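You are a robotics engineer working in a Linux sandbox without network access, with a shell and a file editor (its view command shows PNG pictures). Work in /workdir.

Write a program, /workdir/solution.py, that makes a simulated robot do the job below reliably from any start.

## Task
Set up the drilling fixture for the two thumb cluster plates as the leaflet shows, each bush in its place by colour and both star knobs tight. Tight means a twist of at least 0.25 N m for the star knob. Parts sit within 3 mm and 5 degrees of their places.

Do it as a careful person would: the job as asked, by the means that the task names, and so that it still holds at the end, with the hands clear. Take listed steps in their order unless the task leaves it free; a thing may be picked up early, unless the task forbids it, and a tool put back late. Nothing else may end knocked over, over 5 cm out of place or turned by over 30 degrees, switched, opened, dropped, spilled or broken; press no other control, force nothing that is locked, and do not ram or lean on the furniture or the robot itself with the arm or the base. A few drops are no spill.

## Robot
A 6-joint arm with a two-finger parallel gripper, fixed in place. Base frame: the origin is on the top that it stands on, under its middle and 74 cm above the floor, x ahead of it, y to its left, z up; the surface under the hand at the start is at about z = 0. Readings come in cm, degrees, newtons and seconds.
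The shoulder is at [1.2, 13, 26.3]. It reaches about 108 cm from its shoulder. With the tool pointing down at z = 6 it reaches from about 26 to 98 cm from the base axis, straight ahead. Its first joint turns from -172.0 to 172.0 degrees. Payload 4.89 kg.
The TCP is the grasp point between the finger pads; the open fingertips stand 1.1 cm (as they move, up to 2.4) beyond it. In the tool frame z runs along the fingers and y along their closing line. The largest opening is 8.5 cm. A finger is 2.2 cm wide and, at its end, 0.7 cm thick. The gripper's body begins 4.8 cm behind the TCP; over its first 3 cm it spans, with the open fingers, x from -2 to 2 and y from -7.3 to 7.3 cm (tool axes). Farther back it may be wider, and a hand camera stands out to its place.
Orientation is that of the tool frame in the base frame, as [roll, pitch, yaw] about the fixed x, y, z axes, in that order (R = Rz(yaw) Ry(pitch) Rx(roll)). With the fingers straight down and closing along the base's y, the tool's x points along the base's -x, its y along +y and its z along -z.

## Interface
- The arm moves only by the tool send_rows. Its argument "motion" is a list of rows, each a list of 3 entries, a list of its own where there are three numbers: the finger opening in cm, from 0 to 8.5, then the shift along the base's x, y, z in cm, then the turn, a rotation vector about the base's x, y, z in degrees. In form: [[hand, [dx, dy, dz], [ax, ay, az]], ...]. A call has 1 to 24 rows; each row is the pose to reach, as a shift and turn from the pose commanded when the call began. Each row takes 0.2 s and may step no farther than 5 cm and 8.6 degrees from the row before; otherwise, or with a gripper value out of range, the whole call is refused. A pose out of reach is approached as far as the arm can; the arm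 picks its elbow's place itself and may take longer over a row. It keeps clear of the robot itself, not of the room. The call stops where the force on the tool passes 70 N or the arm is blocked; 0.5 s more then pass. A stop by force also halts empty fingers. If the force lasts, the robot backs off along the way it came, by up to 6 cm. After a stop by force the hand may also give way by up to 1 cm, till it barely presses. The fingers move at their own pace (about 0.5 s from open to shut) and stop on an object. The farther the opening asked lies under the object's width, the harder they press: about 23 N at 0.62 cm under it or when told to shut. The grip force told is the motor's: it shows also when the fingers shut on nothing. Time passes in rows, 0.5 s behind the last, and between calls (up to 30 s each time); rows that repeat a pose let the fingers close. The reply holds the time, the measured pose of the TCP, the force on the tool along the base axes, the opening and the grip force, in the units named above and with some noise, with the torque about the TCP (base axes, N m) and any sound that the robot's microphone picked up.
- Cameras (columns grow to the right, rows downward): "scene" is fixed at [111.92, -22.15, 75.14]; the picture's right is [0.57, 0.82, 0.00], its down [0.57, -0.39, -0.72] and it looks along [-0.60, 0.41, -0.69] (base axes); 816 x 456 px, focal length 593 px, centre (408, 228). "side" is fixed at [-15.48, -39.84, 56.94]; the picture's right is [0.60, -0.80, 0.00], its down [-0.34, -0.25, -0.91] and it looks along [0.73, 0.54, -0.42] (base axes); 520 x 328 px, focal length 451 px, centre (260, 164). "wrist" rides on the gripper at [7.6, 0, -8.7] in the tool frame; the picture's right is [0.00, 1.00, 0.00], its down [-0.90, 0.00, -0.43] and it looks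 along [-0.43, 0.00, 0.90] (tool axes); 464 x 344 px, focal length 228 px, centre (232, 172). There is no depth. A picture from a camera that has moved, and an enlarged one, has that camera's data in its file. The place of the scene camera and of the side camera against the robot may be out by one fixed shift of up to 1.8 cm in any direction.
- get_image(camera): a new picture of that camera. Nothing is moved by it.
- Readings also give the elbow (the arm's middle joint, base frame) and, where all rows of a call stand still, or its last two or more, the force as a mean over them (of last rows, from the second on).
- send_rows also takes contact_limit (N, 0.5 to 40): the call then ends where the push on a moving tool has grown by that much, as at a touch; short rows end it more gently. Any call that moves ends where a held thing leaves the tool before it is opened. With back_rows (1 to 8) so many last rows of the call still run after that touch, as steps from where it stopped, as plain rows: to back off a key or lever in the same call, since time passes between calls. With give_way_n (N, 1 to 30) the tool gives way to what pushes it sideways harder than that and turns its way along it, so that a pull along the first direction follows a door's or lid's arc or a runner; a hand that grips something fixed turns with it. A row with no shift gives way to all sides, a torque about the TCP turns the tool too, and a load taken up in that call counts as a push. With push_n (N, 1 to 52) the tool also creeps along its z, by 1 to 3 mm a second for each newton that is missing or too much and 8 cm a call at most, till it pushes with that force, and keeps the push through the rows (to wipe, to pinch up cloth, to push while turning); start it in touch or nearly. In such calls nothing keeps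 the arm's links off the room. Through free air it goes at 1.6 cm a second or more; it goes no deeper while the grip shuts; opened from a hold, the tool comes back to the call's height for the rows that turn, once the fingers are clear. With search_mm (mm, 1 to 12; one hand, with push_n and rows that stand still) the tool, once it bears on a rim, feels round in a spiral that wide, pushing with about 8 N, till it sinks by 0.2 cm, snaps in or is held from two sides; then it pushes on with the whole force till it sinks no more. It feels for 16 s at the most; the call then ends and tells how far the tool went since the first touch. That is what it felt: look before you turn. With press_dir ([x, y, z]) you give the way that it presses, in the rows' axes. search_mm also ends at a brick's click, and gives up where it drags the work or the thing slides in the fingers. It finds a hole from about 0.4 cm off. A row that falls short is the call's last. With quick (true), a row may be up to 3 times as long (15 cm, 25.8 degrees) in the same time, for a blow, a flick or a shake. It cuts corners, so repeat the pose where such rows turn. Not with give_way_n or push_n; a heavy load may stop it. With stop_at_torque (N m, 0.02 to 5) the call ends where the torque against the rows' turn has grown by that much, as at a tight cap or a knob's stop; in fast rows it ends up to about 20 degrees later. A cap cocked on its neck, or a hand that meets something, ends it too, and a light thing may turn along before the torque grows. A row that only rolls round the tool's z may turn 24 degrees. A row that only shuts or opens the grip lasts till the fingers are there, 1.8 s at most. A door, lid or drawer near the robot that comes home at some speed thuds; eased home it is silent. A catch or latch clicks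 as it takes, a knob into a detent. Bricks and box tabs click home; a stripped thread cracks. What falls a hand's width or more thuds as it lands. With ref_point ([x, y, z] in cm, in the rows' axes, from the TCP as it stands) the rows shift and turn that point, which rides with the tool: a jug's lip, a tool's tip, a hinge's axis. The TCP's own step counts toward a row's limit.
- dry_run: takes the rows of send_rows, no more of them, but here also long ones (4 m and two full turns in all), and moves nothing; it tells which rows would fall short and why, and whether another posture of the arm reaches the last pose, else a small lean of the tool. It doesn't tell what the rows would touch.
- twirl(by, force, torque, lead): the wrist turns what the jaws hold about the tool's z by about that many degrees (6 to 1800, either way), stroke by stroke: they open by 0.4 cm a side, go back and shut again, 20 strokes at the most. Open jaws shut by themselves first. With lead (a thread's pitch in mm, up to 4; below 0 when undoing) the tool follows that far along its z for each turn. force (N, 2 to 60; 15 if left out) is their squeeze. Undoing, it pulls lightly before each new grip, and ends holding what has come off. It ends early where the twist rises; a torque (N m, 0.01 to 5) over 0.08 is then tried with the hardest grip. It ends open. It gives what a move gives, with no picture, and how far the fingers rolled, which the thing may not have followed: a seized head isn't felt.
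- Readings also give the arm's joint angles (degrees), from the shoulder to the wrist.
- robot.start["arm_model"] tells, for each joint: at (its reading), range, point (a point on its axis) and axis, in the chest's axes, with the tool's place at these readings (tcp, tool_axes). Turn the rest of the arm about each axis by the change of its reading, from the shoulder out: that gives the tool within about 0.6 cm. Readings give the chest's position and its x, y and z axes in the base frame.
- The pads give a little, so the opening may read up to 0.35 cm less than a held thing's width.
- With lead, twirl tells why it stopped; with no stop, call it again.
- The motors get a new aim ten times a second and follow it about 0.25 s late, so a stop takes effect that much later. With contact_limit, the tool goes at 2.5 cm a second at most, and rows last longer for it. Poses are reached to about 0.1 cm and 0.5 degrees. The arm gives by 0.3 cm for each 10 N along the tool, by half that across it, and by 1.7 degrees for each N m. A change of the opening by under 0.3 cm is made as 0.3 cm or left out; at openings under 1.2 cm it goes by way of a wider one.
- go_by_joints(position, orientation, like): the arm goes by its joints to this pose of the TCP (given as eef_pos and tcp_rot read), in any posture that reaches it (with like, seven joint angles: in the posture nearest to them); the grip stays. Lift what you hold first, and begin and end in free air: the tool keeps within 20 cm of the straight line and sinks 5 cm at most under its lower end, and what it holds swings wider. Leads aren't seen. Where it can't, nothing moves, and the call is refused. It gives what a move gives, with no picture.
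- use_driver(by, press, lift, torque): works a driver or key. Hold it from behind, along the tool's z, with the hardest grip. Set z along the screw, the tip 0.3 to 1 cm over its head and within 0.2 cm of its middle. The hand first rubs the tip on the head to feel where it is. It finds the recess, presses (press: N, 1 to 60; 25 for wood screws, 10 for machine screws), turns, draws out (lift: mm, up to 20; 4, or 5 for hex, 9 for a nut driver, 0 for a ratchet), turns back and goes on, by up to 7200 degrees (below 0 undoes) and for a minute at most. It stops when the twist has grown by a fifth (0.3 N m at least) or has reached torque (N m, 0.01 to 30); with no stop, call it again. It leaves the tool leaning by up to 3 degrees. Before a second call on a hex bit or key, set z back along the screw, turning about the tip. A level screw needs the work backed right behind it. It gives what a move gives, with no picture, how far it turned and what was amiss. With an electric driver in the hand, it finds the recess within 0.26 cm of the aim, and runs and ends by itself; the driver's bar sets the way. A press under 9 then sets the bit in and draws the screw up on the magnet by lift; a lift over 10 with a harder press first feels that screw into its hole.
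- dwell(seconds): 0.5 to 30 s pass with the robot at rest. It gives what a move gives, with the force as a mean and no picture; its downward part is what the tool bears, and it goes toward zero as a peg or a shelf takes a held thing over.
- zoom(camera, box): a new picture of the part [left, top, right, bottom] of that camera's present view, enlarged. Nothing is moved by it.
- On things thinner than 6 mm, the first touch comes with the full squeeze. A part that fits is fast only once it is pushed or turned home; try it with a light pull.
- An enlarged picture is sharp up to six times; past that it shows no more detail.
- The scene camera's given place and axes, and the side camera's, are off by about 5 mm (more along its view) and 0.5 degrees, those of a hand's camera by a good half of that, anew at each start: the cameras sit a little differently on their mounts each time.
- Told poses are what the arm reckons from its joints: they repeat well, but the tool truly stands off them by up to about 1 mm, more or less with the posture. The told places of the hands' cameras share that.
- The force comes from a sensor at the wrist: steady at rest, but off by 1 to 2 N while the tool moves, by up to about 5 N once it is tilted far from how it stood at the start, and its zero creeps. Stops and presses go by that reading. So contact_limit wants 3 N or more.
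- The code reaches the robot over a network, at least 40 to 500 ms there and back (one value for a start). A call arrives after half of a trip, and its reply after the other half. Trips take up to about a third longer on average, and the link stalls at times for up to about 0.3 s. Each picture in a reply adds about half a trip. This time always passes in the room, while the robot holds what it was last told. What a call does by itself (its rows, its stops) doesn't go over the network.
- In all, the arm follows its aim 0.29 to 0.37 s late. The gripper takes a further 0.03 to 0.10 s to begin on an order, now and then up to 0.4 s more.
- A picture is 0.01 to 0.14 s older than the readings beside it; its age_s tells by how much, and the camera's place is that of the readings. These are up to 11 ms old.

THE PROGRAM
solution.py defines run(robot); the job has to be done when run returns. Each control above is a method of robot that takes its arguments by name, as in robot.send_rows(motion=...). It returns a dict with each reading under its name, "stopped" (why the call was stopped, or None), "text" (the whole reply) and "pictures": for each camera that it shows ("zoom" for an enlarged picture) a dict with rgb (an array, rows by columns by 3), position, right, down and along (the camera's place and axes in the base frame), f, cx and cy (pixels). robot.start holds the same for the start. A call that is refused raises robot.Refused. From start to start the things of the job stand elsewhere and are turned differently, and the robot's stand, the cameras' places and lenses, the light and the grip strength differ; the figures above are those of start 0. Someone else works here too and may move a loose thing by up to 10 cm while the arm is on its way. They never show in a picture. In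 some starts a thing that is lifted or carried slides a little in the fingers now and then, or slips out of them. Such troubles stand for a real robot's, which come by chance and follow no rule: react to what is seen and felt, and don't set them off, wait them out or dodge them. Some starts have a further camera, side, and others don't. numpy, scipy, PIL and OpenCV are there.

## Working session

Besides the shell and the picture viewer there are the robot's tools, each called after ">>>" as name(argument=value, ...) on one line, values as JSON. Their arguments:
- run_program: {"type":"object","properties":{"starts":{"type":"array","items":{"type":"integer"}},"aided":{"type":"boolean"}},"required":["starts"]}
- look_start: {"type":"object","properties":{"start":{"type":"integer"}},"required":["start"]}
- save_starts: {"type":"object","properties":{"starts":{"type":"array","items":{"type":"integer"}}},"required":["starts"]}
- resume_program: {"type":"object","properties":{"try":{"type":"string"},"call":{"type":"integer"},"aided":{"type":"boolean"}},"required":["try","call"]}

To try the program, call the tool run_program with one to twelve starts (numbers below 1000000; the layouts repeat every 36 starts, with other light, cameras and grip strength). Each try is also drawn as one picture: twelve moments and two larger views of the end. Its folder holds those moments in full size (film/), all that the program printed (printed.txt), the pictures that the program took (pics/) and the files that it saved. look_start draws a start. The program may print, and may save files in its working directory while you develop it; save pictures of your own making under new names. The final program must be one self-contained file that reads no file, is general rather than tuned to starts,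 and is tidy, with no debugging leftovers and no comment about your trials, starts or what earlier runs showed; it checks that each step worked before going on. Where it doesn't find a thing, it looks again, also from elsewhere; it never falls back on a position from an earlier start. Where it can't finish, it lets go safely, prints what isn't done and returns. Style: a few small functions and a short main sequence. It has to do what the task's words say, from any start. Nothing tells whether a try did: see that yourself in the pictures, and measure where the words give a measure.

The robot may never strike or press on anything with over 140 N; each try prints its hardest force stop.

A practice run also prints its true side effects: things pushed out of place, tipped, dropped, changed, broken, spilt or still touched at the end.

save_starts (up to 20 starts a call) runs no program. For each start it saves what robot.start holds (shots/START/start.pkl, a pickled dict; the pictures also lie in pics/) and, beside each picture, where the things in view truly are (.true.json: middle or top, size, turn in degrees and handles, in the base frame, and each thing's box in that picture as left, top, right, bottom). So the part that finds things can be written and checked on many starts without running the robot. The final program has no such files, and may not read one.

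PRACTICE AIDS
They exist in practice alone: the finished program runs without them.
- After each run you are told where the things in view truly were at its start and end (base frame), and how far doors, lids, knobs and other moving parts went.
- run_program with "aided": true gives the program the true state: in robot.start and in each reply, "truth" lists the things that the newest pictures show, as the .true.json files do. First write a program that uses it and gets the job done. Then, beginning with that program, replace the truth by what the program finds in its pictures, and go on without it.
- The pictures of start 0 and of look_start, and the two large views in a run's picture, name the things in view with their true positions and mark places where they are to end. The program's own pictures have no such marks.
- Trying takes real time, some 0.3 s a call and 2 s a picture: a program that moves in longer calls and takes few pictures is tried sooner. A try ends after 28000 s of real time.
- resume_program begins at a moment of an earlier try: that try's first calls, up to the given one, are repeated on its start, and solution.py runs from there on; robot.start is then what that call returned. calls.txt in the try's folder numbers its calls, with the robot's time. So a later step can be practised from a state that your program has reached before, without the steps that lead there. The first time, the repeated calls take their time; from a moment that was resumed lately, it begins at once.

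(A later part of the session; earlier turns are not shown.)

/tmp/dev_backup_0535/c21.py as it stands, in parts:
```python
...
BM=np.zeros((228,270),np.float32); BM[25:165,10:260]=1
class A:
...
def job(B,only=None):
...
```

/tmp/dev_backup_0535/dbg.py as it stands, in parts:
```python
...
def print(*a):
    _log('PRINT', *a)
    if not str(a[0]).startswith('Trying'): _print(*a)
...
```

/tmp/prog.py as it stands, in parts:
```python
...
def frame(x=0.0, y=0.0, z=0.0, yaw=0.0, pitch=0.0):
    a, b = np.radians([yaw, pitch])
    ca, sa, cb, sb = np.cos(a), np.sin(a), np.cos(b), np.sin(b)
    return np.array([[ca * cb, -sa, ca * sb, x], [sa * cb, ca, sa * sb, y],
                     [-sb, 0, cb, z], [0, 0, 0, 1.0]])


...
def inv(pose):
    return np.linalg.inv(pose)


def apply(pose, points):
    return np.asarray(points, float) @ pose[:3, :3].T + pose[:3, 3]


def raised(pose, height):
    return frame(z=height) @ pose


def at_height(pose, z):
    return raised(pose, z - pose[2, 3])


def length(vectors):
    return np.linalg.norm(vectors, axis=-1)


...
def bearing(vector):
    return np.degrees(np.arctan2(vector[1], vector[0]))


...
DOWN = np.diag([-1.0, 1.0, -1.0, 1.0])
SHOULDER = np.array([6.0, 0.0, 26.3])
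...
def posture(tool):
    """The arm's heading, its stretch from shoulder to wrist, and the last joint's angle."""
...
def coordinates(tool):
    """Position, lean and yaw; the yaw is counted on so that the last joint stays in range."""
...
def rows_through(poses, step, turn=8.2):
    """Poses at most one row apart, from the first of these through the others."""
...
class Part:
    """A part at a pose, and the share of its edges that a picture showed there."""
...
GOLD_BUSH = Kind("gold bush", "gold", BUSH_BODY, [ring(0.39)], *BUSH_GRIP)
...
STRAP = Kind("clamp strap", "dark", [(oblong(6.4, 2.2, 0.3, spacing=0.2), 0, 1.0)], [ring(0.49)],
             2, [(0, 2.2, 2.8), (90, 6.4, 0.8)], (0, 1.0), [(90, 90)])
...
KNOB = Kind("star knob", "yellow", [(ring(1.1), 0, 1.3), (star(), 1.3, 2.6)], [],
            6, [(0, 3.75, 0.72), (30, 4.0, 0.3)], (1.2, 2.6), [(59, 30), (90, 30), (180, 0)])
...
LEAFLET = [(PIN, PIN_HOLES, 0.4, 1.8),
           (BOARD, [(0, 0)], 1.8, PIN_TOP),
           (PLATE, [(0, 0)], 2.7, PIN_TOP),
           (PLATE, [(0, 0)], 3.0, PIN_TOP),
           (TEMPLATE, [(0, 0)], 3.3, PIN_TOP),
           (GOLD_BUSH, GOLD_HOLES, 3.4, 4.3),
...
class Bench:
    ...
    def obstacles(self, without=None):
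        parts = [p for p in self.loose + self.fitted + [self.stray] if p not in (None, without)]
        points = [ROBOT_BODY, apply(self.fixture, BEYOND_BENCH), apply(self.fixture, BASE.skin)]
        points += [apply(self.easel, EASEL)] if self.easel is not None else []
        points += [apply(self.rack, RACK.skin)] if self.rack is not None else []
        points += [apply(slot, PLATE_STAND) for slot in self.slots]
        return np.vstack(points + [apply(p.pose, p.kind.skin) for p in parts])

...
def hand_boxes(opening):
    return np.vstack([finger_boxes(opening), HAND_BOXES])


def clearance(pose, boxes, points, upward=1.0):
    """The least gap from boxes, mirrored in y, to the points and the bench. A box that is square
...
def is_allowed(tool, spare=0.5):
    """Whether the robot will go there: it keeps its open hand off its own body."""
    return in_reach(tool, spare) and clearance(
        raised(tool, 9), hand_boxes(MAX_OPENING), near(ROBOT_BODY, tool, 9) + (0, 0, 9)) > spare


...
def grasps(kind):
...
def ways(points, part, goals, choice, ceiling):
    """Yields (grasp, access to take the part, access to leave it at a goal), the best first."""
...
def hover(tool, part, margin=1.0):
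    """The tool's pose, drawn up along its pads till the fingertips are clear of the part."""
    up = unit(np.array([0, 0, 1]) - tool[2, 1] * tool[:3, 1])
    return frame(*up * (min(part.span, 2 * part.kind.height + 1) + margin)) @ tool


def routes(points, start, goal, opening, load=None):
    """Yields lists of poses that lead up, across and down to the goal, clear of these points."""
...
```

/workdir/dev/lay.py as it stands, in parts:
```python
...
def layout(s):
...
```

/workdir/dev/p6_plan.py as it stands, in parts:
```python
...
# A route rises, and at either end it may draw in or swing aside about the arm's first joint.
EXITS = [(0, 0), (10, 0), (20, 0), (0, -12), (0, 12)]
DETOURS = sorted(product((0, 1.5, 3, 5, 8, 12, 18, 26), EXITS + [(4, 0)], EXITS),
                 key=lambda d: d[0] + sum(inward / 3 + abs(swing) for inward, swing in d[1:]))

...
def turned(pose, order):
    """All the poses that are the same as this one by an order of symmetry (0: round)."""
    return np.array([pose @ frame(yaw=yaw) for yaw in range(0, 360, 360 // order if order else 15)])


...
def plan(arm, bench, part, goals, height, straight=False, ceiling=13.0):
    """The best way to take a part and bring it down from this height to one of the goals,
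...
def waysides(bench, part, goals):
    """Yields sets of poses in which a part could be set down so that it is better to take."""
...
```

```bash
cd /workdir/dev; sed -i 's/(0, -12), (0, 12)\]/(0, -7), (0, 7)]/; s/inward \/ 3 + abs(swing) for/inward \/ 3 + 2 * abs(swing) for/' p6_plan.py; grep -n "EXITS" p6_plan.py; python3 - <<'E'
from c21 import *
print(job(layout(34),[STRAP]))
E
cat > c35.py <<'E'
# map of where a loose part can be taken
from c21 import *
rng=np.random.default_rng(int(sys.argv[1])); t0=time.time()
while time.time()-t0<float(sys.argv[2]):
    s=int(rng.choice([0,5,6,7,22,34,26,1,2,4,24])); B=layout(s); T=B.fixture
    kind=[STRAP,STRAP,KNOB,GOLD_BUSH][rng.integers(4)]
    xy=np.array([rng.uniform(14,39),rng.uniform(14,33)]); ex=apply(inv(T),B.easel[:3,3])
    if xy[0]<ex[0]+21.2+4 and xy[1]>ex[1]-3: continue
    part=Part(kind,T@frame(*xy,0,rng.uniform(0,180))); r=length((part.middle-SHOULDER)[:2])
    if r>100.5: continue
    B.loose=[p for p in B.loose if p.kind is not kind and p.kind.radius<5 and length(p.middle-part.middle)>7]+[part]
    B.map=type('M',(),dict(classes={'bench':BM},scale=3,points=lambda s,c:apply(B.fixture,np.c_[(c-np.array([134.5,113.5]))/3,0*c[:,0]])))()
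    k,pl,z,entry=[l for l in LEAFLET if l[0] is kind][0]; goals=turned(T@frame(*pl[0],z),0 if kind is KNOB else kind.order)
    a=A(); a.pose=frame(*T[:2,3],25,bearing(T[:,0]))@DOWN; t=time.time()
    w=plan(a,B,part,goals,entry+1.2-z,kind is KNOB,8.0); how='direct'
    if not w:
        how='relay'
        for g in waysides(B,part,goals):
            w=plan(a,B,part,g,2.0)
            if w: break
    print('ok  ' if w else 'FAIL',how,s,kind.name,xy.round(1),'beside %.1f behind %.1f'%(xy[0]-ex[0]-21.2,xy[1]-ex[1]),'yaw %.0f'%bearing((inv(T)@part.pose)[:,0]),'r %.0f'%r,'%.0fs'%(time.time()-t),flush=True)
E
(timeout 400 python3 c35.py 1 240 > /tmp/a.txt &  timeout 400 python3 c35.py 2 240 > /tmp/b.txt; wait); cat /tmp/a.txt /tmp/b.txt | cut -c1-4 | sort | uniq -c; grep -h FAIL /tmp/a.txt /tmp/b.txt
```

```text
16:EXITS = [(0, 0), (10, 0), (20, 0), (0, -7), (0, 7)]
17:DETOURS = sorted(product((0, 1.5, 3, 5, 8, 12, 18, 26), EXITS + [(4, 0)], EXITS),
['CLAMP STRAP  15s']
     17 FAIL
    135 ok  
FAIL relay 34 gold bush [29.3 31.4] beside 5.0 behind 13.6 yaw 7 r 93 27s
FAIL relay 1 gold bush [28.9 31.4] beside 7.2 behind 13.3 yaw 124 r 92 23s
FAIL relay 4 gold bush [27.5 28.7] beside 6.5 behind 8.5 yaw 95 r 89 20s
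FAIL relay 22 clamp strap [25.6 30.8] beside 5.2 behind 11.3 yaw 57 r 92 23s
FAIL relay 6 star knob [24.6 31.4] beside 7.5 behind 12.3 yaw 154 r 99 18s
FAIL relay 6 clamp strap [21.2 28.8] beside 4.2 behind 9.7 yaw 4 r 94 14s
FAIL relay 1 clamp strap [37.6 32.4] beside 15.9 behind 14.2 yaw 179 r 100 8s
FAIL relay 22 clamp strap [26.6 31.7] beside 6.2 behind 12.2 yaw 42 r 93 9s
FAIL relay 4 clamp strap [28.1 31.2] beside 7.0 behind 11.0 yaw 155 r 91 45s
FAIL relay 7 clamp strap [26.8 30.9] beside 5.7 behind 11.4 yaw 140 r 93 18s
FAIL relay 1 gold bush [28.8 28.6] beside 7.1 behind 10.4 yaw 73 r 90 23s
FAIL relay 4 star knob [26.7 32.3] beside 5.6 behind 12.2 yaw 41 r 90 19s
FAIL relay 1 clamp strap [28.1 28.6] beside 6.4 behind 10.5 yaw 12 r 90 37s
FAIL relay 22 clamp strap [25.6 29.5] beside 5.3 behind 10.0 yaw 21 r 91 23s
FAIL relay 1 star knob [29.1 31.4] beside 7.4 behind 13.2 yaw 165 r 92 18s
FAIL relay 26 gold bush [20.1 31.4] beside 5.1 behind 12.2 yaw 72 r 90 20s
FAIL relay 34 clamp strap [32.8 29.7] beside 8.4 behind 11.9 yaw 148 r 95 45s
```

```bash
cd /workdir/dev; cat > c34.py <<'E'
from c21 import *
B=layout(34); T=B.fixture
B.map=type('M',(),dict(classes={'bench':BM},scale=3,points=lambda s,c:apply(B.fixture,np.c_[(c-np.array([134.5,113.5]))/3,0*c[:,0]])))()
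part=[p for p in B.loose if p.kind is STRAP and p.middle[1]>40][0]
goal=T@frame(9.8,0,4.3); goals=turned(goal,2)
pts=B.obstacles(without=part)
a=A(); a.pose=frame(*T[:2,3],25,0)@DOWN
G=next(waysides(B,part,goals))
g,take,leave=next(ways(pts,part,G,grasps(STRAP),13))
print('come',next(routes(B.obstacles(),a.pose,hover(take.tool,part),take.opening),None) is not None)
t=frame(*SHOULDER,-7)@frame(*-SHOULDER)@raised(take.tool,8)
for end in (a.pose,at_height(leave.tool,t[2,3])):
  print('--',coordinates(t).round(0),coordinates(end).round(0))
  for t_ in rows_through([t,end],3,9):
    print(apply(inv(T),t_[:3,3]).round(1),np.round(posture(t_)),is_allowed(t_,.2),np.array([clearance(t_,b[None],pts) for b in hand_boxes(take.opening)]).min().round(1))
E
timeout 500 python3 c34.py
```

```text
come False
-- [  92.   38.   10.    3.   -5.    0. -149.] [55. 19. 25.  0.  0.  0.  0.]
[34.6 18.3 10.9] [ 15.  78. 156.] True 3.5
[32.6 17.3 11.8] [ 15.  76. 147.] True 3.5
[30.5 16.2 12.6] [ 14.  74. 139.] True 3.0
[28.5 15.1 13.4] [ 14.  72. 130.] True 3.6
[26.4 14.  14.2] [ 14.  70. 121.] True 3.9
[24.4 13.  15.1] [ 13.  68. 113.] True 4.8
[22.4 11.9 15.9] [ 13.  66. 104.] True 6.3
[20.3 10.8 16.7] [12. 64. 95.] True 7.2
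[18.3  9.7 17.5] [12. 62. 86.] True 7.3
[16.3  8.6 18.4] [11. 60. 78.] True 7.9
[14.2  7.6 19.2] [11. 59. 69.] True 8.7
[12.2  6.5 20. ] [10. 57. 60.] True 9.0
[10.2  5.4 20.9] [10. 55. 51.] True 9.0
[ 8.1  4.3 21.7] [ 9. 53. 42.] True 9.0
[ 6.1  3.2 22.5] [ 8. 51. 33.] True 9.0
[ 4.1  2.2 23.3] [ 8. 50. 24.] True 9.0
[ 2.   1.1 24.2] [ 7. 48. 15.] True 9.0
[ 0.  0. 25.] [ 6. 47.  6.] True 9.0
-- [  92.   38.   10.    3.   -5.    0. -149.] [ 49.   3.  10.   2.   6.   0. -15.]
[34.4 17.6 10.1] [ 14.  78. 156.] True 3.4
[32.1 15.7 10.1] [ 14.  75. 149.] True 3.6
[29.9 13.9 10.1] [ 13.  73. 141.] True 3.3
[27.7 12.  10.1] [ 12.  70. 133.] True 4.1
[25.4 10.2 10.1] [ 11.  68. 125.] True 4.9
[23.2  8.3 10.1] [ 10.  65. 116.] True 5.3
[20.9  6.5 10.1] [  9.  63. 108.] True 3.5
[18.7  4.6 10.1] [  7.  60. 100.] True 3.1
[16.5  2.8 10.1] [ 6. 58. 92.] True 2.0
[14.2  0.9 10.1] [ 5. 55. 83.] True 1.9
[12.  -0.9 10.1] [ 3. 53. 74.] True 2.0
[ 9.8 -2.8 10.1] [ 1. 50. 66.] True 2.1
[ 7.5 -4.6 10.1] [-0. 48. 57.] True 1.9
[ 5.3 -6.5 10.1] [-2. 46. 48.] True 2.6
[ 3.  -8.3 10.1] [-4. 43. 39.] True 5.2
[  0.8 -10.2  10.1] [-6. 41. 30.] True 6.3
[ -1.4 -12.   10.1] [-9. 39. 20.] True 6.4
[ -3.7 -13.9  10.1] [-11.  37.  11.] True 6.6
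[ -5.9 -15.7  10.1] [-14.  35.   1.] True 6.9
```

```bash
cd /workdir/dev; ls; wc -l p*_*.py; cat mk.sh; cat c34.py; cat c21.py
```

```text
c1.py
c10.py
c11.py
c12.py
c13.py
c14.py
c15.py
c16.py
c17.py
c18.py
c19.py
c2.py
c20.py
c21.py
c22.py
c23.py
c24.py
c25.py
c26.py
c27.py
c28.py
c29.py
c3.py
c30.py
c31.py
c32.py
c33.py
c34.py
c35.py
c4.py
c5.py
c6.py
c7.py
c8.py
c9.py
cal.pkl
col.py
d1.py
d3.py
d4.py
d5.py
d6.py
dbg.py
devlib.py
drop.py
e0.npy
e1.py
e2.py
e3.py
e4.py
final_v1.txt
lay.py
m1.py
m2.py
m3.py
m4.py
m5.py
meas.py
mk.sh
only.py
p1_arm.py
p2_new.txt
p2_pic.py
p3_parts.py
p4_see.py
p5_bench.py
p6_plan.py
p7_do.py
p9_main.py
short.py
x0.py
  216 p1_arm.py
  155 p2_pic.py
  140 p3_parts.py
  272 p4_see.py
  188 p5_bench.py
  264 p6_plan.py
  407 p7_do.py
   54 p9_main.py
 1696 total
#!/bin/bash
cd /workdir/dev
cat p[0-9]_*.py > /tmp/final.py
if [ "$1" = final ]; then cp /tmp/final.py ../solution.py; else cat /tmp/final.py dbg.py $2 > ../solution.py; fi
python3 -c "import ast;ast.parse(open('/workdir/solution.py').read())"; wc -l /tmp/final.py; python3 --version
from c21 import *
B=layout(34); T=B.fixture
B.map=type('M',(),dict(classes={'bench':BM},scale=3,points=lambda s,c:apply(B.fixture,np.c_[(c-np.array([134.5,113.5]))/3,0*c[:,0]])))()
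part=[p for p in B.loose if p.kind is STRAP and p.middle[1]>40][0]
goal=T@frame(9.8,0,4.3); goals=turned(goal,2)
pts=B.obstacles(without=part)
a=A(); a.pose=frame(*T[:2,3],25,0)@DOWN
G=next(waysides(B,part,goals))
g,take,leave=next(ways(pts,part,G,grasps(STRAP),13))
print('come',next(routes(B.obstacles(),a.pose,hover(take.tool,part),take.opening),None) is not None)
t=frame(*SHOULDER,-7)@frame(*-SHOULDER)@raised(take.tool,8)
for end in (a.pose,at_height(leave.tool,t[2,3])):
  print('--',coordinates(t).round(0),coordinates(end).round(0))
  for t_ in rows_through([t,end],3,9):
    print(apply(inv(T),t_[:3,3]).round(1),np.round(posture(t_)),is_allowed(t_,.2),np.array([clearance(t_,b[None],pts) for b in hand_boxes(take.opening)]).min().round(1))
from lay import *
import time
BM=np.zeros((228,270),np.float32); BM[25:165,10:260]=1
class A:
    def can_follow(s,*a): return True
def job(B,only=None):
    B.map=type('M',(),dict(classes={'bench':BM},scale=3,points=lambda s,c:apply(B.fixture,np.c_[(c-np.array([134.5,113.5]))/3,0*c[:,0]])))(); B.slots=[p.pose for p in B.loose if p.kind is PLATE]
    out=[]; T=B.fixture; a=A()
    for kind,places,z,entry in LEAFLET:
        for x,y in places:
            goal=T@frame(x,y,z); t=time.time(); w=None
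            parts=sorted([p for p in B.loose if p.kind is kind],key=lambda p:apart(p.pose,T)); a.pose=frame(*T[:2,3],25,bearing(T[:,0]))@DOWN
            for part in parts:
                if only and kind not in only: break
                w=plan(a,B,part,turned(goal,0 if kind is KNOB else kind.order),entry+1.2-z,kind is KNOB,8.0)
                if w: break
            part=part if w else parts[0]; B.loose.remove(part); B.fitted.append(Part(kind,goal))
            if only and kind not in only: continue
            if w:
                ta,le=w; s=tilt_of(ta.tool@DOWN)
                if s>1 or ta.cost+le.cost>3 or time.time()-t>2: out.append(f"{kind.name[:3]} l{s:.0f} t{ta.cost:.1f} p{le.cost:.1f}"+(' %.0fs'%(time.time()-t) if time.time()-t>2 else ''))
            else:
                B.fitted.pop(); B.loose.append(part); r=''
                if kind is PLATE: r='push%s'%[round(tilt_of(f@DOWN)) for f,l in pushes(B,part)]
                for g in waysides(B,part,turned(goal,0 if kind is KNOB else kind.order)):
                    w=plan(a,B,part,g,2.0)
                    if w:
                        w2=plan(a,B,Part(kind,w[1].pose),turned(goal,0 if kind is KNOB else kind.order),entry+1.2-z,kind is KNOB,8.0)
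                        r+=' at %s'%apply(inv(T),w[1].pose[:3,3])[:2].round(0)+' relay l%.0f/%.0f t%.1f tilt%.0f %s'%(tilt_of(w[0].tool@DOWN),tilt_of(w[1].tool@DOWN),w[0].cost,tilt_of(w[1].pose),'ok' if w2 else 'STUCK'); break
                B.loose.remove(part); B.fitted.append(Part(kind,goal))
                out.append(kind.name.upper()+' '+r+' %.0fs'%(time.time()-t))
    return out
if __name__=='__main__':
    for s in map(int,sys.argv[1:]): print(s,' | '.join(job(layout(s))),flush=True)
```

```bash
cd /workdir/dev; grep -n "^def \|^class \|^    def " p*_*.py
```

```text
p1_arm.py:19:class Trouble(Exception):
p1_arm.py:23:class Impasse(Trouble):
p1_arm.py:29:def frame(x=0.0, y=0.0, z=0.0, yaw=0.0, pitch=0.0):
p1_arm.py:36:def twist(shift, turn):
p1_arm.py:43:def turn_of(pose):
p1_arm.py:47:def inv(pose):
p1_arm.py:51:def apply(pose, points):
p1_arm.py:55:def raised(pose, height):
p1_arm.py:59:def at_height(pose, z):
p1_arm.py:63:def length(vectors):
p1_arm.py:67:def unit(vectors):
p1_arm.py:71:def wrap(angle, period=360.0):
p1_arm.py:75:def bearing(vector):
p1_arm.py:79:def apart(a, b):
p1_arm.py:83:def tilt_of(pose):
p1_arm.py:98:def tip_reach(opening):
p1_arm.py:104:def posture(tool):
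p1_arm.py:116:def in_reach(tool, spare=0.5):
p1_arm.py:122:def coordinates(tool):
p1_arm.py:131:def from_coordinates(c):
p1_arm.py:135:def is_same(a, b):
p1_arm.py:139:def rows_through(poses, step, turn=8.2):
p1_arm.py:150:class Arm:
p1_arm.py:153:    def __init__(self, robot):
p1_arm.py:158:    def read(self, reply):
p1_arm.py:164:    def motion(self, poses):
p1_arm.py:173:    def call(self, control, **arguments):
p1_arm.py:179:    def send(self, rows, **options):
p1_arm.py:182:    def twirl(self, turn, torque):
p1_arm.py:189:    def glide(self, goal, step, **options):
p1_arm.py:201:    def move(self, goal, step=4.8):
p1_arm.py:206:    def grip(self, opening):
p1_arm.py:210:    def can_follow(self, *poses):
p2_pic.py:10:def sample(image, pixels):
p2_pic.py:15:class Picture:
p2_pic.py:18:    def __init__(self, data, opening, mount_error):
p2_pic.py:29:    def correct(self, mount_error):
p2_pic.py:33:    def pixels(self, points):
p2_pic.py:37:    def inside(self, pixels, margin=1):
p2_pic.py:41:    def shows(self, point):
p2_pic.py:44:    def shifted(self, point, z):
p2_pic.py:48:    def colours(self, points):
p2_pic.py:53:class Camera:
p2_pic.py:56:    def __init__(self, arm):
p2_pic.py:59:    def take(self, *box):
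p2_pic.py:63:    def ahead(self):
p2_pic.py:66:    def wide(self):
p2_pic.py:69:    def close_up(self, kind, pose):
p2_pic.py:79:def viewpoint(point, distance, yaw, lean):
p2_pic.py:86:def bench_colour(pictures):
p2_pic.py:97:def colour_classes(rgb, bench):
p2_pic.py:99:    def over(value, limit, soft):
p2_pic.py:117:class TopView:
p2_pic.py:120:    def __init__(self, pictures, bench, centre, size, scale):
p2_pic.py:136:    def points(self, cells):
p2_pic.py:140:    def cells(self, points):
p2_pic.py:143:    def share(self, colour, point, radius):
p2_pic.py:148:    def shows(self, points):
p2_pic.py:153:    def picture_at(self, point):
p3_parts.py:5:def ring(radius, x=0.0, y=0.0):
p3_parts.py:10:def oblong(long, wide, corner, x=0.0, y=0.0, spacing=0.25):
p3_parts.py:23:def star():
p3_parts.py:30:def surface(solids, spacing=0.35):
p3_parts.py:42:def sheet(corner, side, other_side, spacing=0.7):
p3_parts.py:48:class Kind:
p3_parts.py:57:    def __init__(self, name, colour, solids, holes, order, sides=(), flank=None, rests=()):
p3_parts.py:71:class Part:
p3_parts.py:74:    def __init__(self, kind, pose, share=1.0):
p3_parts.py:80:def stance(kind, spot, support, yaw, rest=(0, 0)):
p4_see.py:5:def silhouette(kind, yaw, scale):
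p4_see.py:10:    def draw(image, outline, value):
p4_see.py:23:def sightings(view, kind, least=0.45):
p4_see.py:44:def finger_boxes(opening):
p4_see.py:53:def behind_fingers(picture, points):
p4_see.py:62:def visible_edges(kind, pose, picture):
p4_see.py:67:    def add(outline, z, shown=slice(None)):
p4_see.py:94:def across(picture, points, tangents):
p4_see.py:100:def best_shift(kind, pose, pictures, span):
p4_see.py:118:def nearest_edges(picture, points, tangents, span):
p4_see.py:141:def fit(kind, pose, pictures, freedom=LYING, span=0.4, mount_freedom=(0,) * 6):
p4_see.py:151:    def settle(x):
p4_see.py:158:    def misses(x, seen):
p4_see.py:187:class Evidence:
p4_see.py:190:    def __init__(self, picture, kind, bench):
p4_see.py:199:    def maps(self, slack):
p4_see.py:208:    def votes(self, pose, moves, slack):
p4_see.py:227:def moves_about(point, changes):
p4_see.py:235:def rough_poses(kind, rests, evidence, supports, count=12):
p4_see.py:252:def is_alike(kind, a, b):
p4_see.py:258:def refine(kind, pose, evidence, may_tilt):
p5_bench.py:16:def find_easel(view):
p5_bench.py:34:class Bench:
p5_bench.py:41:    def __init__(self, camera, fixture):
p5_bench.py:46:    def obstacles(self, without=None):
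p5_bench.py:54:    def forget(self, part):
p5_bench.py:57:    def in_work_area(self, point, picture):
p5_bench.py:67:    def on_rack(self, point):
p5_bench.py:70:    def supports(self, kind, point):
p5_bench.py:76:    def identify(self, kind, spot, picture):
p5_bench.py:89:    def find_rack(self, view):
p5_bench.py:98:    def standing_pins(self, view):
p5_bench.py:105:    def sighted_parts(self, view):
p5_bench.py:122:    def update(self, view):
p5_bench.py:136:    def resting_points(self, kind, point):
p5_bench.py:153:    def is_taken(self, kind, points):
p5_bench.py:159:    def search(self, kind, point, pictures):
p5_bench.py:173:    def odd_spots(self, kind):
p5_bench.py:185:def covers(part, point):
p6_plan.py:21:def hand_boxes(opening):
p6_plan.py:25:def clearance(pose, boxes, points, upward=1.0):
p6_plan.py:40:def near(points, pose, radius):
p6_plan.py:44:def is_allowed(tool, spare=0.5):
p6_plan.py:50:class Grasp:
p6_plan.py:53:    def __init__(self, kind, side, lean, slide, depth):
p6_plan.py:69:def grasps(kind):
p6_plan.py:78:def turned(pose, order):
p6_plan.py:83:def awkwardness(poses, grasp):
p6_plan.py:92:class Access:
p6_plan.py:95:    def __init__(self, pose, grasp, points, least_cost):
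p6_plan.py:109:def best_access(poses, grasp, points):
p6_plan.py:121:def ways(points, part, goals, choice, ceiling):
p6_plan.py:139:class Load:
p6_plan.py:142:    def __init__(self, kind, pose, take):
p6_plan.py:146:def plan(arm, bench, part, goals, height, straight=False, ceiling=13.0):
p6_plan.py:165:def hover(tool, part, margin=1.0):
p6_plan.py:171:def routes(points, start, goal, opening, load=None):
p6_plan.py:175:    def room(tool, sag=0.0):
p6_plan.py:184:    def is_clear(poses, margin, sag=0.0):
p6_plan.py:188:    def ascent(from_goal, rise, inward, swing):
p6_plan.py:202:def drawn_in(tool, distance):
p6_plan.py:210:def free_spots(bench, part, others):
p6_plan.py:228:def waysides(bench, part, goals):
p6_plan.py:234:    def is_handy(pose):
p6_plan.py:249:def pushes(bench, plate):
p7_do.py:9:def go_to(arm, bench, goal):
p7_do.py:19:def travel(arm, bench, goal):
p7_do.py:24:def withdraw(arm, bench):
p7_do.py:29:def viewpoints(arm, point, distance, yaw=None):
p7_do.py:38:def look_from_high(arm, point, distance, yaw=None):
p7_do.py:48:def find_fixture(arm, camera, shift):
p7_do.py:70:def survey(arm, bench, shift):
p7_do.py:84:def take_stock(bench, pictures):
p7_do.py:94:def calibrate(arm, bench, overview):
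p7_do.py:108:    def misses(x):
p7_do.py:125:def has_room(bench, tool):
p7_do.py:129:def look_near(arm, bench, point):
p7_do.py:138:def look_around(arm, bench, point):
p7_do.py:145:    def merit(tool):
p7_do.py:156:def hunt(arm, bench, kind, point):
p7_do.py:165:def known_parts(arm, bench, kind):
p7_do.py:178:def locate(arm, bench, kind):
p7_do.py:194:def lower(arm, tool, force, step=0.3):
p7_do.py:200:def is_holding(arm):
p7_do.py:204:def check_hold(arm):
p7_do.py:209:def take_hold(arm, bench, part, take):
p7_do.py:231:def lift(arm):
p7_do.py:236:def look_in_hand(arm, bench):
p7_do.py:250:def line_up(arm, bench, goal, entry):
p7_do.py:259:def seat(arm, bench, goal, entry):
p7_do.py:272:def start_thread(arm, bench, goal, entry):
p7_do.py:287:def tighten(arm, goal):
p7_do.py:305:def let_go(arm, bench, opening):
p7_do.py:313:def set_down(arm, bench, access):
p7_do.py:320:def free_hand(arm, bench):
p7_do.py:331:def slide_along_stand(arm, bench, plate):
p7_do.py:347:def make_handy(arm, bench, part, goals):
p7_do.py:361:def carry_out(arm, bench, part, way, entry):
p7_do.py:379:def bring(arm, bench, kind, goal, entry):
p7_do.py:396:def is_at(pose, goal, height):
p7_do.py:401:def is_seen_at(bench, goal):
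p9_main.py:5:def measure_bench(arm, shift):
p9_main.py:17:def prepare(arm):
p9_main.py:26:def do_step(arm, bench, kind, goal, entry):
p9_main.py:43:def run(robot):
```

```bash
cd /workdir/dev; cat p1_arm.py p6_plan.py
```

```text
"""Sets up the drilling fixture for the two thumb cluster plates, as its leaflet shows.

Lengths are in cm, angles in degrees, poses are 4x4 matrices. The fixture's frame has x along
the base, y toward the leaflet and z = 0 on the bench. A part's frame lies under its middle.
"""
import heapq
import re
from functools import cache
from itertools import islice, product

import cv2
import numpy as np
from scipy.ndimage import map_coordinates
from scipy.optimize import least_squares
from scipy.spatial import cKDTree
from scipy.spatial.transform import Rotation


class Trouble(Exception):
    """A step did not work."""


class Impasse(Trouble):
    """A step cannot be done, however often it is tried."""


# ---------------------------------------------------------------- geometry

def frame(x=0.0, y=0.0, z=0.0, yaw=0.0, pitch=0.0):
    a, b = np.radians([yaw, pitch])
    ca, sa, cb, sb = np.cos(a), np.sin(a), np.cos(b), np.sin(b)
    return np.array([[ca * cb, -sa, ca * sb, x], [sa * cb, ca, sa * sb, y],
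                     [-sb, 0, cb, z], [0, 0, 0, 1.0]])


def twist(shift, turn):
    pose = np.eye(4)
    pose[:3, :3] = Rotation.from_rotvec(turn, degrees=True).as_matrix()
    pose[:3, 3] = shift
    return pose


def turn_of(pose):
    return Rotation.from_matrix(pose[:3, :3]).as_rotvec(degrees=True)


def inv(pose):
    return np.linalg.inv(pose)


def apply(pose, points):
    return np.asarray(points, float) @ pose[:3, :3].T + pose[:3, 3]


def raised(pose, height):
    return frame(z=height) @ pose


def at_height(pose, z):
    return raised(pose, z - pose[2, 3])


def length(vectors):
    return np.linalg.norm(vectors, axis=-1)


def unit(vectors):
    return vectors / np.maximum(length(vectors), 1e-9)[..., None]


def wrap(angle, period=360.0):
    return (angle + period / 2) % period - period / 2


def bearing(vector):
    return np.degrees(np.arctan2(vector[1], vector[0]))


def apart(a, b):
    return length(a[:2, 3] - b[:2, 3])


def tilt_of(pose):
    return np.degrees(np.arccos(np.clip(pose[2, 2], -1, 1)))


# ---------------------------------------------------------------- the arm

DOWN = np.diag([-1.0, 1.0, -1.0, 1.0])
SHOULDER = np.array([6.0, 0.0, 26.3])
UPPER_ARM, FOREARM, WRIST_ASIDE, WRIST_LINK, HAND_LENGTH = 42.5, 39.2, 13.35, 10.0, 24.2
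CAMERA_MOUNT = np.array([[0, -0.9028, -0.4301, 7.644], [1, 0, 0, 0.0],
                         [0, -0.4301, 0.9028, -8.6], [0, 0, 0, 1]])
MAX_OPENING = 8.5
POST_HEADING = -105.0       # turned farther, the arm meets the post on its platform


def tip_reach(opening):
    """How far the fingertips stand beyond the TCP."""
    return np.interp(opening, [0, 1, 2, 3, 4, 5.6, 7, 8.5],
                     [2.39, 2.42, 2.41, 2.36, 2.23, 1.97, 1.61, 1.09])


def posture(tool):
    """The arm's heading, its stretch from shoulder to wrist, and the last joint's angle."""
    wrist = tool[:3, 3] - HAND_LENGTH * tool[:3, 2] - SHOULDER
    aside = np.degrees(np.arcsin(min(1.0, WRIST_ASIDE / length(wrist[:2]))))
    heading = bearing(wrist) - aside
    ahead, left = frame(yaw=heading)[:3, :2].T
    link = unit(np.cross(left, tool[:3, 2]))
    joint = wrist + WRIST_LINK * link
    roll = bearing([tool[:3, 1] @ np.cross(tool[:3, 2], link), -tool[:3, 1] @ link])
    return heading, np.hypot(joint @ ahead, joint[2]), roll


def in_reach(tool, spare=0.5):
    heading, stretch, roll = posture(tool)
    longest = UPPER_ARM + FOREARM - spare
    return heading > POST_HEADING and 15.3 < stretch < longest and abs(roll) < 170


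def coordinates(tool):
    """Position, lean and yaw; the yaw is counted on so that the last joint stays in range."""
    axis = np.cross([0, 0, -1.0], tool[:3, 2])
    lean = unit(axis) * tilt_of(tool @ DOWN)
    yaw = bearing((twist(np.zeros(3), -lean) @ tool @ DOWN)[:, 0])
    heading, _, roll = posture(tool)
    return np.r_[tool[:3, 3], lean, heading - roll + wrap(yaw - heading + roll)]


def from_coordinates(c):
    return twist(c[:3], c[3:6]) @ frame(yaw=c[6]) @ DOWN


def is_same(a, b):
    return length(a[:3, 3] - b[:3, 3]) < 0.15 and length(turn_of(a @ inv(b))) < 0.5


def rows_through(poses, step, turn=8.2):
    """Poses at most one row apart, from the first of these through the others."""
    rows = []
    for a, b in zip(poses, poses[1:]):
        a, b = coordinates(a), coordinates(b)
        d = b - a
        count = int(max(length(d[:3]) / step, (length(d[3:6]) + abs(d[6])) / turn)) + 1
        rows += [from_coordinates(a + d * (i + 1) / count) for i in range(count)]
    return rows


class Arm:
    """Moves the arm by absolute poses, and keeps its latest readings and what it holds."""

    def __init__(self, robot):
        self.robot, self.load = robot, None
        self.read(robot.start)
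        self.opening = min(MAX_OPENING, self.width)

    def read(self, reply):
        turn = Rotation.from_euler("xyz", reply["tcp_rot"], degrees=True)
        self.pose = twist(reply["eef_pos"], turn.as_rotvec(degrees=True))
        self.width, self.text = reply["gripper_width"], reply.get("text", "")
        return reply.get("stopped")

    def motion(self, poses):
        """The rows for these poses; their turns run on past half a circle without a jump."""
        rows, last = [], np.zeros(3)
        for pose in poses:
            turn = turn_of(pose @ inv(self.pose))
            last = min((turn, turn - 360 * unit(turn)), key=lambda t: length(t - last))
            rows.append([float(self.opening), (pose - self.pose)[:3, 3].tolist(), last.tolist()])
        return rows

    def call(self, control, **arguments):
        try:
            return self.read(control(**arguments))
        except self.robot.Refused as refusal:
            raise Trouble(f"the robot refused ({refusal})") from refusal

    def send(self, rows, **options):
        return self.call(self.robot.send_rows, motion=self.motion(rows), **options)

    def twirl(self, turn, torque):
        """Turns a knob along its thread; returns how far down that has taken it."""
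        lead = PITCH_MM if turn > 0 else -PITCH_MM
        self.call(self.robot.twirl, by=turn, force=14, torque=torque, lead=lead)
        rolled = re.search(r"fingers rolled: (-?[\d.]+)", self.text)
        return float(rolled[1]) / 360 * PITCH_MM / 10 if rolled else 0.0

    def glide(self, goal, step, **options):
        """Goes straight to a pose; returns why it stopped on the way, if it did."""
        for _ in range(8):
            rows = rows_through([self.pose, goal], step)
            batch = rows[:20] if len(rows) > 22 else rows + rows[-1:]
            stopped = self.send(batch, **options)
            if stopped or "out of reach" in self.text:
                return stopped or "out of reach"
            if len(rows) <= 22:
                return None
        return "no headway"

    def move(self, goal, step=4.8):
        stopped = self.glide(goal, step)
        if stopped:
            raise Trouble(f"a move was stopped ({stopped})")

    def grip(self, opening):
        self.opening = min(MAX_OPENING, opening)
        self.send([self.pose] * 2)

    def can_follow(self, *poses):
        """Asks the robot whether it gets through these poses."""
        rows = rows_through([self.pose, *poses], 60.0, 60.0)
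        try:
            return "fall short" not in self.robot.dry_run(motion=self.motion(rows))["text"]
        except self.robot.Refused:
            return False


# ---------------------------------------------------------------- planning

HAND_BOXES = np.array([[(-3.9, 0, -16.0), (3.9, 3.9, -8.5)],          # body
                       [(-5.5, 0, -12.2), (-3.0, 1.9, -7.3)],         # its connector
                       [(3.0, 0, -13.5), (9.9, 2.4, -8.0)],           # camera
                       [(-5.0, 0, -31.0), (5.0, 5.0, -16.0)]])        # wrist
GAPS = (0.6, 0.3)                       # between a pad and the part as the hand comes and goes
MOST_SLANT = 50.0                       # of the tool, from straight down
LIFT = 2.0
SAG = 0.2                               # the slope that a carried part may take without harm
PUSH_OPENING = 3.7

# A route rises, and at either end it may draw in or swing aside about the arm's first joint.
EXITS = [(0, 0), (10, 0), (20, 0), (0, -7), (0, 7)]
DETOURS = sorted(product((0, 1.5, 3, 5, 8, 12, 18, 26), EXITS + [(4, 0)], EXITS),
                 key=lambda d: d[0] + sum(inward / 3 + 2 * abs(swing) for inward, swing in d[1:]))


def hand_boxes(opening):
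    return np.vstack([finger_boxes(opening), HAND_BOXES])


def clearance(pose, boxes, points, upward=1.0):
    """The least gap from boxes, mirrored in y, to the points and the bench. A box that is square
    about z stands for a cylinder. Gaps along the boxes' z count `upward` times."""
    middles, halves = boxes.mean(1), np.ptp(boxes, axis=1) / 2
    up = pose[2, :3]
    lowest = pose[2, 3] + middles @ (up[0], -abs(up[1]), up[2]) - halves @ abs(up)
    x, y, z = apply(inv(pose), points).T[:, None]
    (mx, my, mz), (hx, hy, hz) = middles.T[..., None], halves.T[..., None]
    aside = np.maximum(abs(x - mx) - hx, abs(abs(y) - my) - hy)
    is_round = np.isclose(halves[:, 0], 2 * halves[:, 1]) & np.isclose(middles[:, 1], halves[:, 1])
    aside[is_round] = np.hypot(x, y) - hx[is_round]
    gaps = np.maximum(aside, (abs(z - mz) - hz) * upward)
    return min(lowest.min() * upward, gaps.min(initial=9.0))


def near(points, pose, radius):
    return points[length(points[:, :2] - pose[:2, 3]) < radius + 0.8 * points[:, 2]]


def is_allowed(tool, spare=0.5):
    """Whether the robot will go there: it keeps its open hand off its own body."""
    return in_reach(tool, spare) and clearance(
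        raised(tool, 9), hand_boxes(MAX_OPENING), near(ROBOT_BODY, tool, 9) + (0, 0, 9)) > spare


class Grasp:
    """A pose of the tool in a part's frame, and how poor a hold it gives."""

    def __init__(self, kind, side, lean, slide, depth):
        (spin, self.width, half), (bottom, top) = side, kind.flank
        middle = frame(yaw=spin) @ frame(slide, 0, (bottom + top) / 2, 0, lean)
        tips = middle @ DOWN @ frame(z=depth)
        self.style, self.tool = (side, lean, slide), tips @ frame(z=-tip_reach(self.width))
        along = np.clip(slide + np.linspace(-0.9, 0.9, 7), -half, half)
        flank = np.array(np.meshgrid(along, 0, np.linspace(bottom, top, 14))).reshape(3, -1).T
        x, _, z = apply(inv(tips) @ frame(yaw=spin), flank).T
        self.hold = np.mean((abs(x) < 1.0) & (z < 0))
        self.cost = 0.7 * abs(slide) + 5 * (1 - self.hold) + 0.5 * abs(depth)
        # A thin part is let go this far over its seat, for the fingertips stand out below it.
        lowest = apply(tips, [(-1.1, 0, 0), (1.1, 0, 0)])[:, 2].min()
        self.drop = max(0.0, 0.15 - lowest) if not kind.rests else 0.0


@cache
def grasps(kind):
    leans = range(-180, 180, 6) if kind.rests else range(-48, 49, 6)
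    depths = np.arange(np.ptp(kind.flank) / 2 + 0.02, -1.0 if kind.rests else -0.4, -0.12)
    slides = range(-5, 6) if kind.radius > 5 else np.linspace(-0.9, 0.9, 5)
    slides = (-2, -1.2, -0.6, 0, 0.6, 1.2, 2) if kind is STRAP else slides
    options = [Grasp(kind, *choice) for choice in product(kind.sides, leans, slides, depths)]
    return [grasp for grasp in options if grasp.hold > 0.33]


def turned(pose, order):
    """All the poses that are the same as this one by an order of symmetry (0: round)."""
    return np.array([pose @ frame(yaw=yaw) for yaw in range(0, 360, 360 // order if order else 15)])


def awkwardness(poses, grasp):
    """For each pose of a part: the cost of a slanting tool, of pads that are not level with each
    other, and of a camera that hangs low."""
    ahead, aside, along, height = (poses[:, 2] @ grasp.tool).T
    slant = np.degrees(np.arccos(np.clip(-along, -1, 1)))
    cost = slant / 30 + 8 * abs(aside) + 0.3 * np.maximum(0, 8 - (height + 9.9 * ahead - 8 * along))
    return np.where((slant < MOST_SLANT) & (abs(aside) < 0.55), cost, np.inf)


class Access:
    """How the hand gets at a part that has this pose: the tool's pose and the fingers' opening."""

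    def __init__(self, pose, grasp, points, least_cost):
        self.pose, self.tool, self.cost = pose, pose @ grasp.tool, np.inf
        self.style, self.width = grasp.style, grasp.width
        can_rise = is_allowed(raised(self.tool, LIFT)) and in_reach(raised(self.tool, 8))
        if can_rise and is_allowed(self.tool):
            shut = clearance(self.tool, finger_boxes(grasp.width), points, 2.5)
            for gap in GAPS if shut > 0.2 else ():
                opening = grasp.width + 2 * gap
                room = min(shut, clearance(self.tool, hand_boxes(opening), points, 2.5))
                cost = least_cost + 6 * max(0.0, 0.55 - room) + 2 * (GAPS[0] - gap)
                if room > 0.2 and cost < self.cost:
                    self.cost, self.opening = cost, opening


def best_access(poses, grasp, points):
    costs, best = awkwardness(poses, grasp), None
    for i in np.flatnonzero(costs < 9):
        costs[i] += abs(posture(poses[i] @ grasp.tool)[2]) / 300
    for i in np.argsort(costs):
        if costs[i] >= (best.cost if best else 9):
            break
        access = Access(poses[i], grasp, points, costs[i])
        best = access if access.cost < (best.cost if best else np.inf) else best
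    return best


def ways(points, part, goals, choice, ceiling):
    """Yields (grasp, access to take the part, access to leave it at a goal), the best first."""
    origins = turned(part.pose, part.kind.order)
    here, there = near(points, part.pose, 11), near(points, goals[0], 11)
    queue = [(grasp.cost + awkwardness(origins, grasp).min() + awkwardness(goals, grasp).min(),
              i, (grasp,)) for i, grasp in enumerate(choice)]
    heapq.heapify(queue)
    while queue and queue[0][0] < ceiling:
        _, i, (grasp, *accesses) = heapq.heappop(queue)
        if accesses:
            yield grasp, *accesses
            continue
        take = best_access(origins, grasp, here)
        leave = take and best_access(raised(goals, grasp.drop), grasp, there)
        if leave:
            heapq.heappush(queue, (grasp.cost + take.cost + leave.cost, i, (grasp, take, leave)))


class Load:
    """A part in the hand: its pose in the tool's frame, and how it was taken."""

    def __init__(self, kind, pose, take):
        self.kind, self.pose, self.take = kind, pose, take


def plan(arm, bench, part, goals, height, straight=False, ceiling=13.0):
    """The best way to take a part and bring it down from this height to one of the goals,
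    that the arm can follow: (access to take it, access to leave it), or None."""
    choice = [grasp for grasp in grasps(part.kind) if grasp.style[1] == 0 or not straight]
    points, tried = bench.obstacles(without=part), set(bench.failed_grasps)
    for grasp, take, leave in ways(points, part, goals, choice, ceiling):
        if grasp.style not in tried:
            tried.add(grasp.style)
            load, lifted = Load(part.kind, inv(grasp.tool), take), raised(take.tool, LIFT)
            over_part, over_goal = hover(take.tool, part), raised(leave.tool, height)
            come = next(routes(bench.obstacles(), arm.pose, over_part, take.opening), None)
            carry = come and next(routes(points, lifted, over_goal, take.width, load), None)
            if carry and arm.can_follow(*come, take.tool, lifted, *carry, leave.tool):
                return take, leave
        if len(tried - bench.failed_grasps) > 15:
            break
    return None


def hover(tool, part, margin=1.0):
    """The tool's pose, drawn up along its pads till the fingertips are clear of the part."""
    up = unit(np.array([0, 0, 1]) - tool[2, 1] * tool[:3, 1])
    return frame(*up * (min(part.span, 2 * part.kind.height + 1) + margin)) @ tool


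def routes(points, start, goal, opening, load=None):
    """Yields lists of poses that lead up, across and down to the goal, clear of these points."""
    boxes = hand_boxes(opening)

    def room(tool, sag=0.0):
        close = near(points, tool, 16)
        gap = clearance(tool, boxes, close) if is_allowed(tool, 0.2) else -9.0
        if load is None:
            return gap
        low = (-load.kind.half[0], 0, -sag * load.kind.radius)
        box = np.array([[low, (*load.kind.half, load.kind.height)]])
        return min(gap, clearance(tool @ load.pose, box, close))

    def is_clear(poses, margin, sag=0.0):
        return all(room(tool, sag) > margin for tool in rows_through(poses, 1.5, 9.0))

    @cache
    def ascent(from_goal, rise, inward, swing):
        tool = goal if from_goal else start
        top = drawn_in(at_height(tool, max(start[2, 3], goal[2, 3]) + rise), inward)
        poses = [tool, drawn_in(tool, inward), top]
        poses += [frame(*SHOULDER, swing) @ frame(*-SHOULDER) @ top] if swing else []
        return poses if is_clear(poses, min(1.0, room(tool) - 0.15)) else None
    for rise, leave, come in DETOURS:
        down = ascent(True, rise, *come)
        up = down and ascent(False, rise, *leave)
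        if up and is_clear([up[-1], down[-1]], 1.0, SAG):
            poses = up + down[::-1]
            yield [b for a, b in zip(poses, poses[1:]) if not is_same(a, b)] or [goal]


def drawn_in(tool, distance):
    """The same pose, this much nearer to the middle of the arm's reach, or more if need be."""
    way = (tool[:3, 3] - SHOULDER) * (1, 1, 0)
    way = unit(way) * 55 - way
    poses = [frame(*(unit(way) * min(d, length(way)))) @ tool for d in range(distance, 40, 2)]
    return next((pose for pose in poses if is_allowed(pose)), tool)


def free_spots(bench, part, others):
    """Places on the bare bench, within easy reach, where a part can be set down."""
    bare = (bench.map.classes["bench"] > 0.5).astype(np.uint8)
    room = cv2.distanceTransform(bare, cv2.DIST_L2, 5) / bench.map.scale
    spots = bench.map.points(np.argwhere(room > 4)[::7, ::-1]) * (1, 1, 0)
    outward = (spots - SHOULDER)[:, :2]
    spots = spots[(abs(length(outward) - 56) < 18) & (bearing(outward.T) > POST_HEADING + 18)]
    gaps = others.query(spots[:, :2])[0]
    detour = length(spots - part.middle) + length(spots - bench.fixture[:3, 3])
    cost = detour + 20 * np.maximum(0, 11 - gaps)
    cost[gaps < part.kind.half[1] + 2] = np.inf
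    for _ in range(4):
        if cost.min(initial=np.inf) < np.inf:
            spot = spots[cost.argmin()]
            cost[length(spots - spot) < 8] = np.inf
            yield spot


def waysides(bench, part, goals):
    """Yields sets of poses in which a part could be set down so that it is better to take."""
    kind, points = part.kind, bench.obstacles(without=part)
    others = cKDTree(points[:, :2])
    plain = [grasp for grasp in grasps(kind) if grasp.style[1:] == (0, 0)]

    def is_handy(pose):
        return (others.query(apply(pose, kind.skin)[:, :2])[0].min() > 1.0 and
                (kind.order != 1 or next(ways(points, Part(kind, pose), goals, plain, 7.0), None)))
    rests = [(0, 0)] + [rest for rest in kind.rests if rest[0] < min(100, tilt_of(part.pose) + 10)]
    spots = [part.middle] if kind.order == 1 and part.middle[2] < 0.8 else []
    spots += free_spots(bench, part, others)
    for spot, rest in product(spots, rests[::-1] if kind is PIN else rests):
        swivels = [frame(*spot, turn) @ frame(*-spot) for turn in (-6, 6)]
        for fall in (0, 0.7) if rest[0] == 90 or kind is STRAP else (0,):
            poses = [stance(kind, spot, fall, yaw, rest) for yaw in range(0, 360, 15)]
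            poses = [pose for pose in poses if all(is_handy(swivel @ pose) for swivel in swivels)]
            if poses:
                yield np.array(poses)


def pushes(bench, plate):
    """Yields the tool's first and last pose for sliding a plate to the slot of its stand that is
    farther from the robot, with the corners of the leaning fingertips in two of its key holes."""
    slot = max(bench.slots, key=lambda pose: apart(pose, frame(*SHOULDER)))
    along, aside, _ = apply(inv(plate.pose), slot[:3, 3])
    is_free = not any(covers(part, slot[:3, 3]) for part in bench.loose if part is not plate)
    ahead = plate.pose @ frame(*np.mean(KEY_HOLES[1::2], axis=0), -0.15, 90 * np.sign(aside))
    points = bench.obstacles(without=plate)
    for share, lean, turn in product((1, 0.8, 0.6), (42, 48, 36, 54), (0, 180)):
        tips = ahead @ frame(pitch=lean) @ frame(-1.1, yaw=turn) @ DOWN
        first = tips @ frame(z=-tip_reach(PUSH_OPENING))
        last = frame(*ahead[:3, 0] * abs(aside) * share) @ first
        if is_free and 2 < abs(aside) < 11 and abs(along) < 2 and all(
                is_allowed(tool) and clearance(tool, hand_boxes(PUSH_OPENING), points) > 0.3
                for tool in (hover(first, plate), first, last)):
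            yield first, last
```

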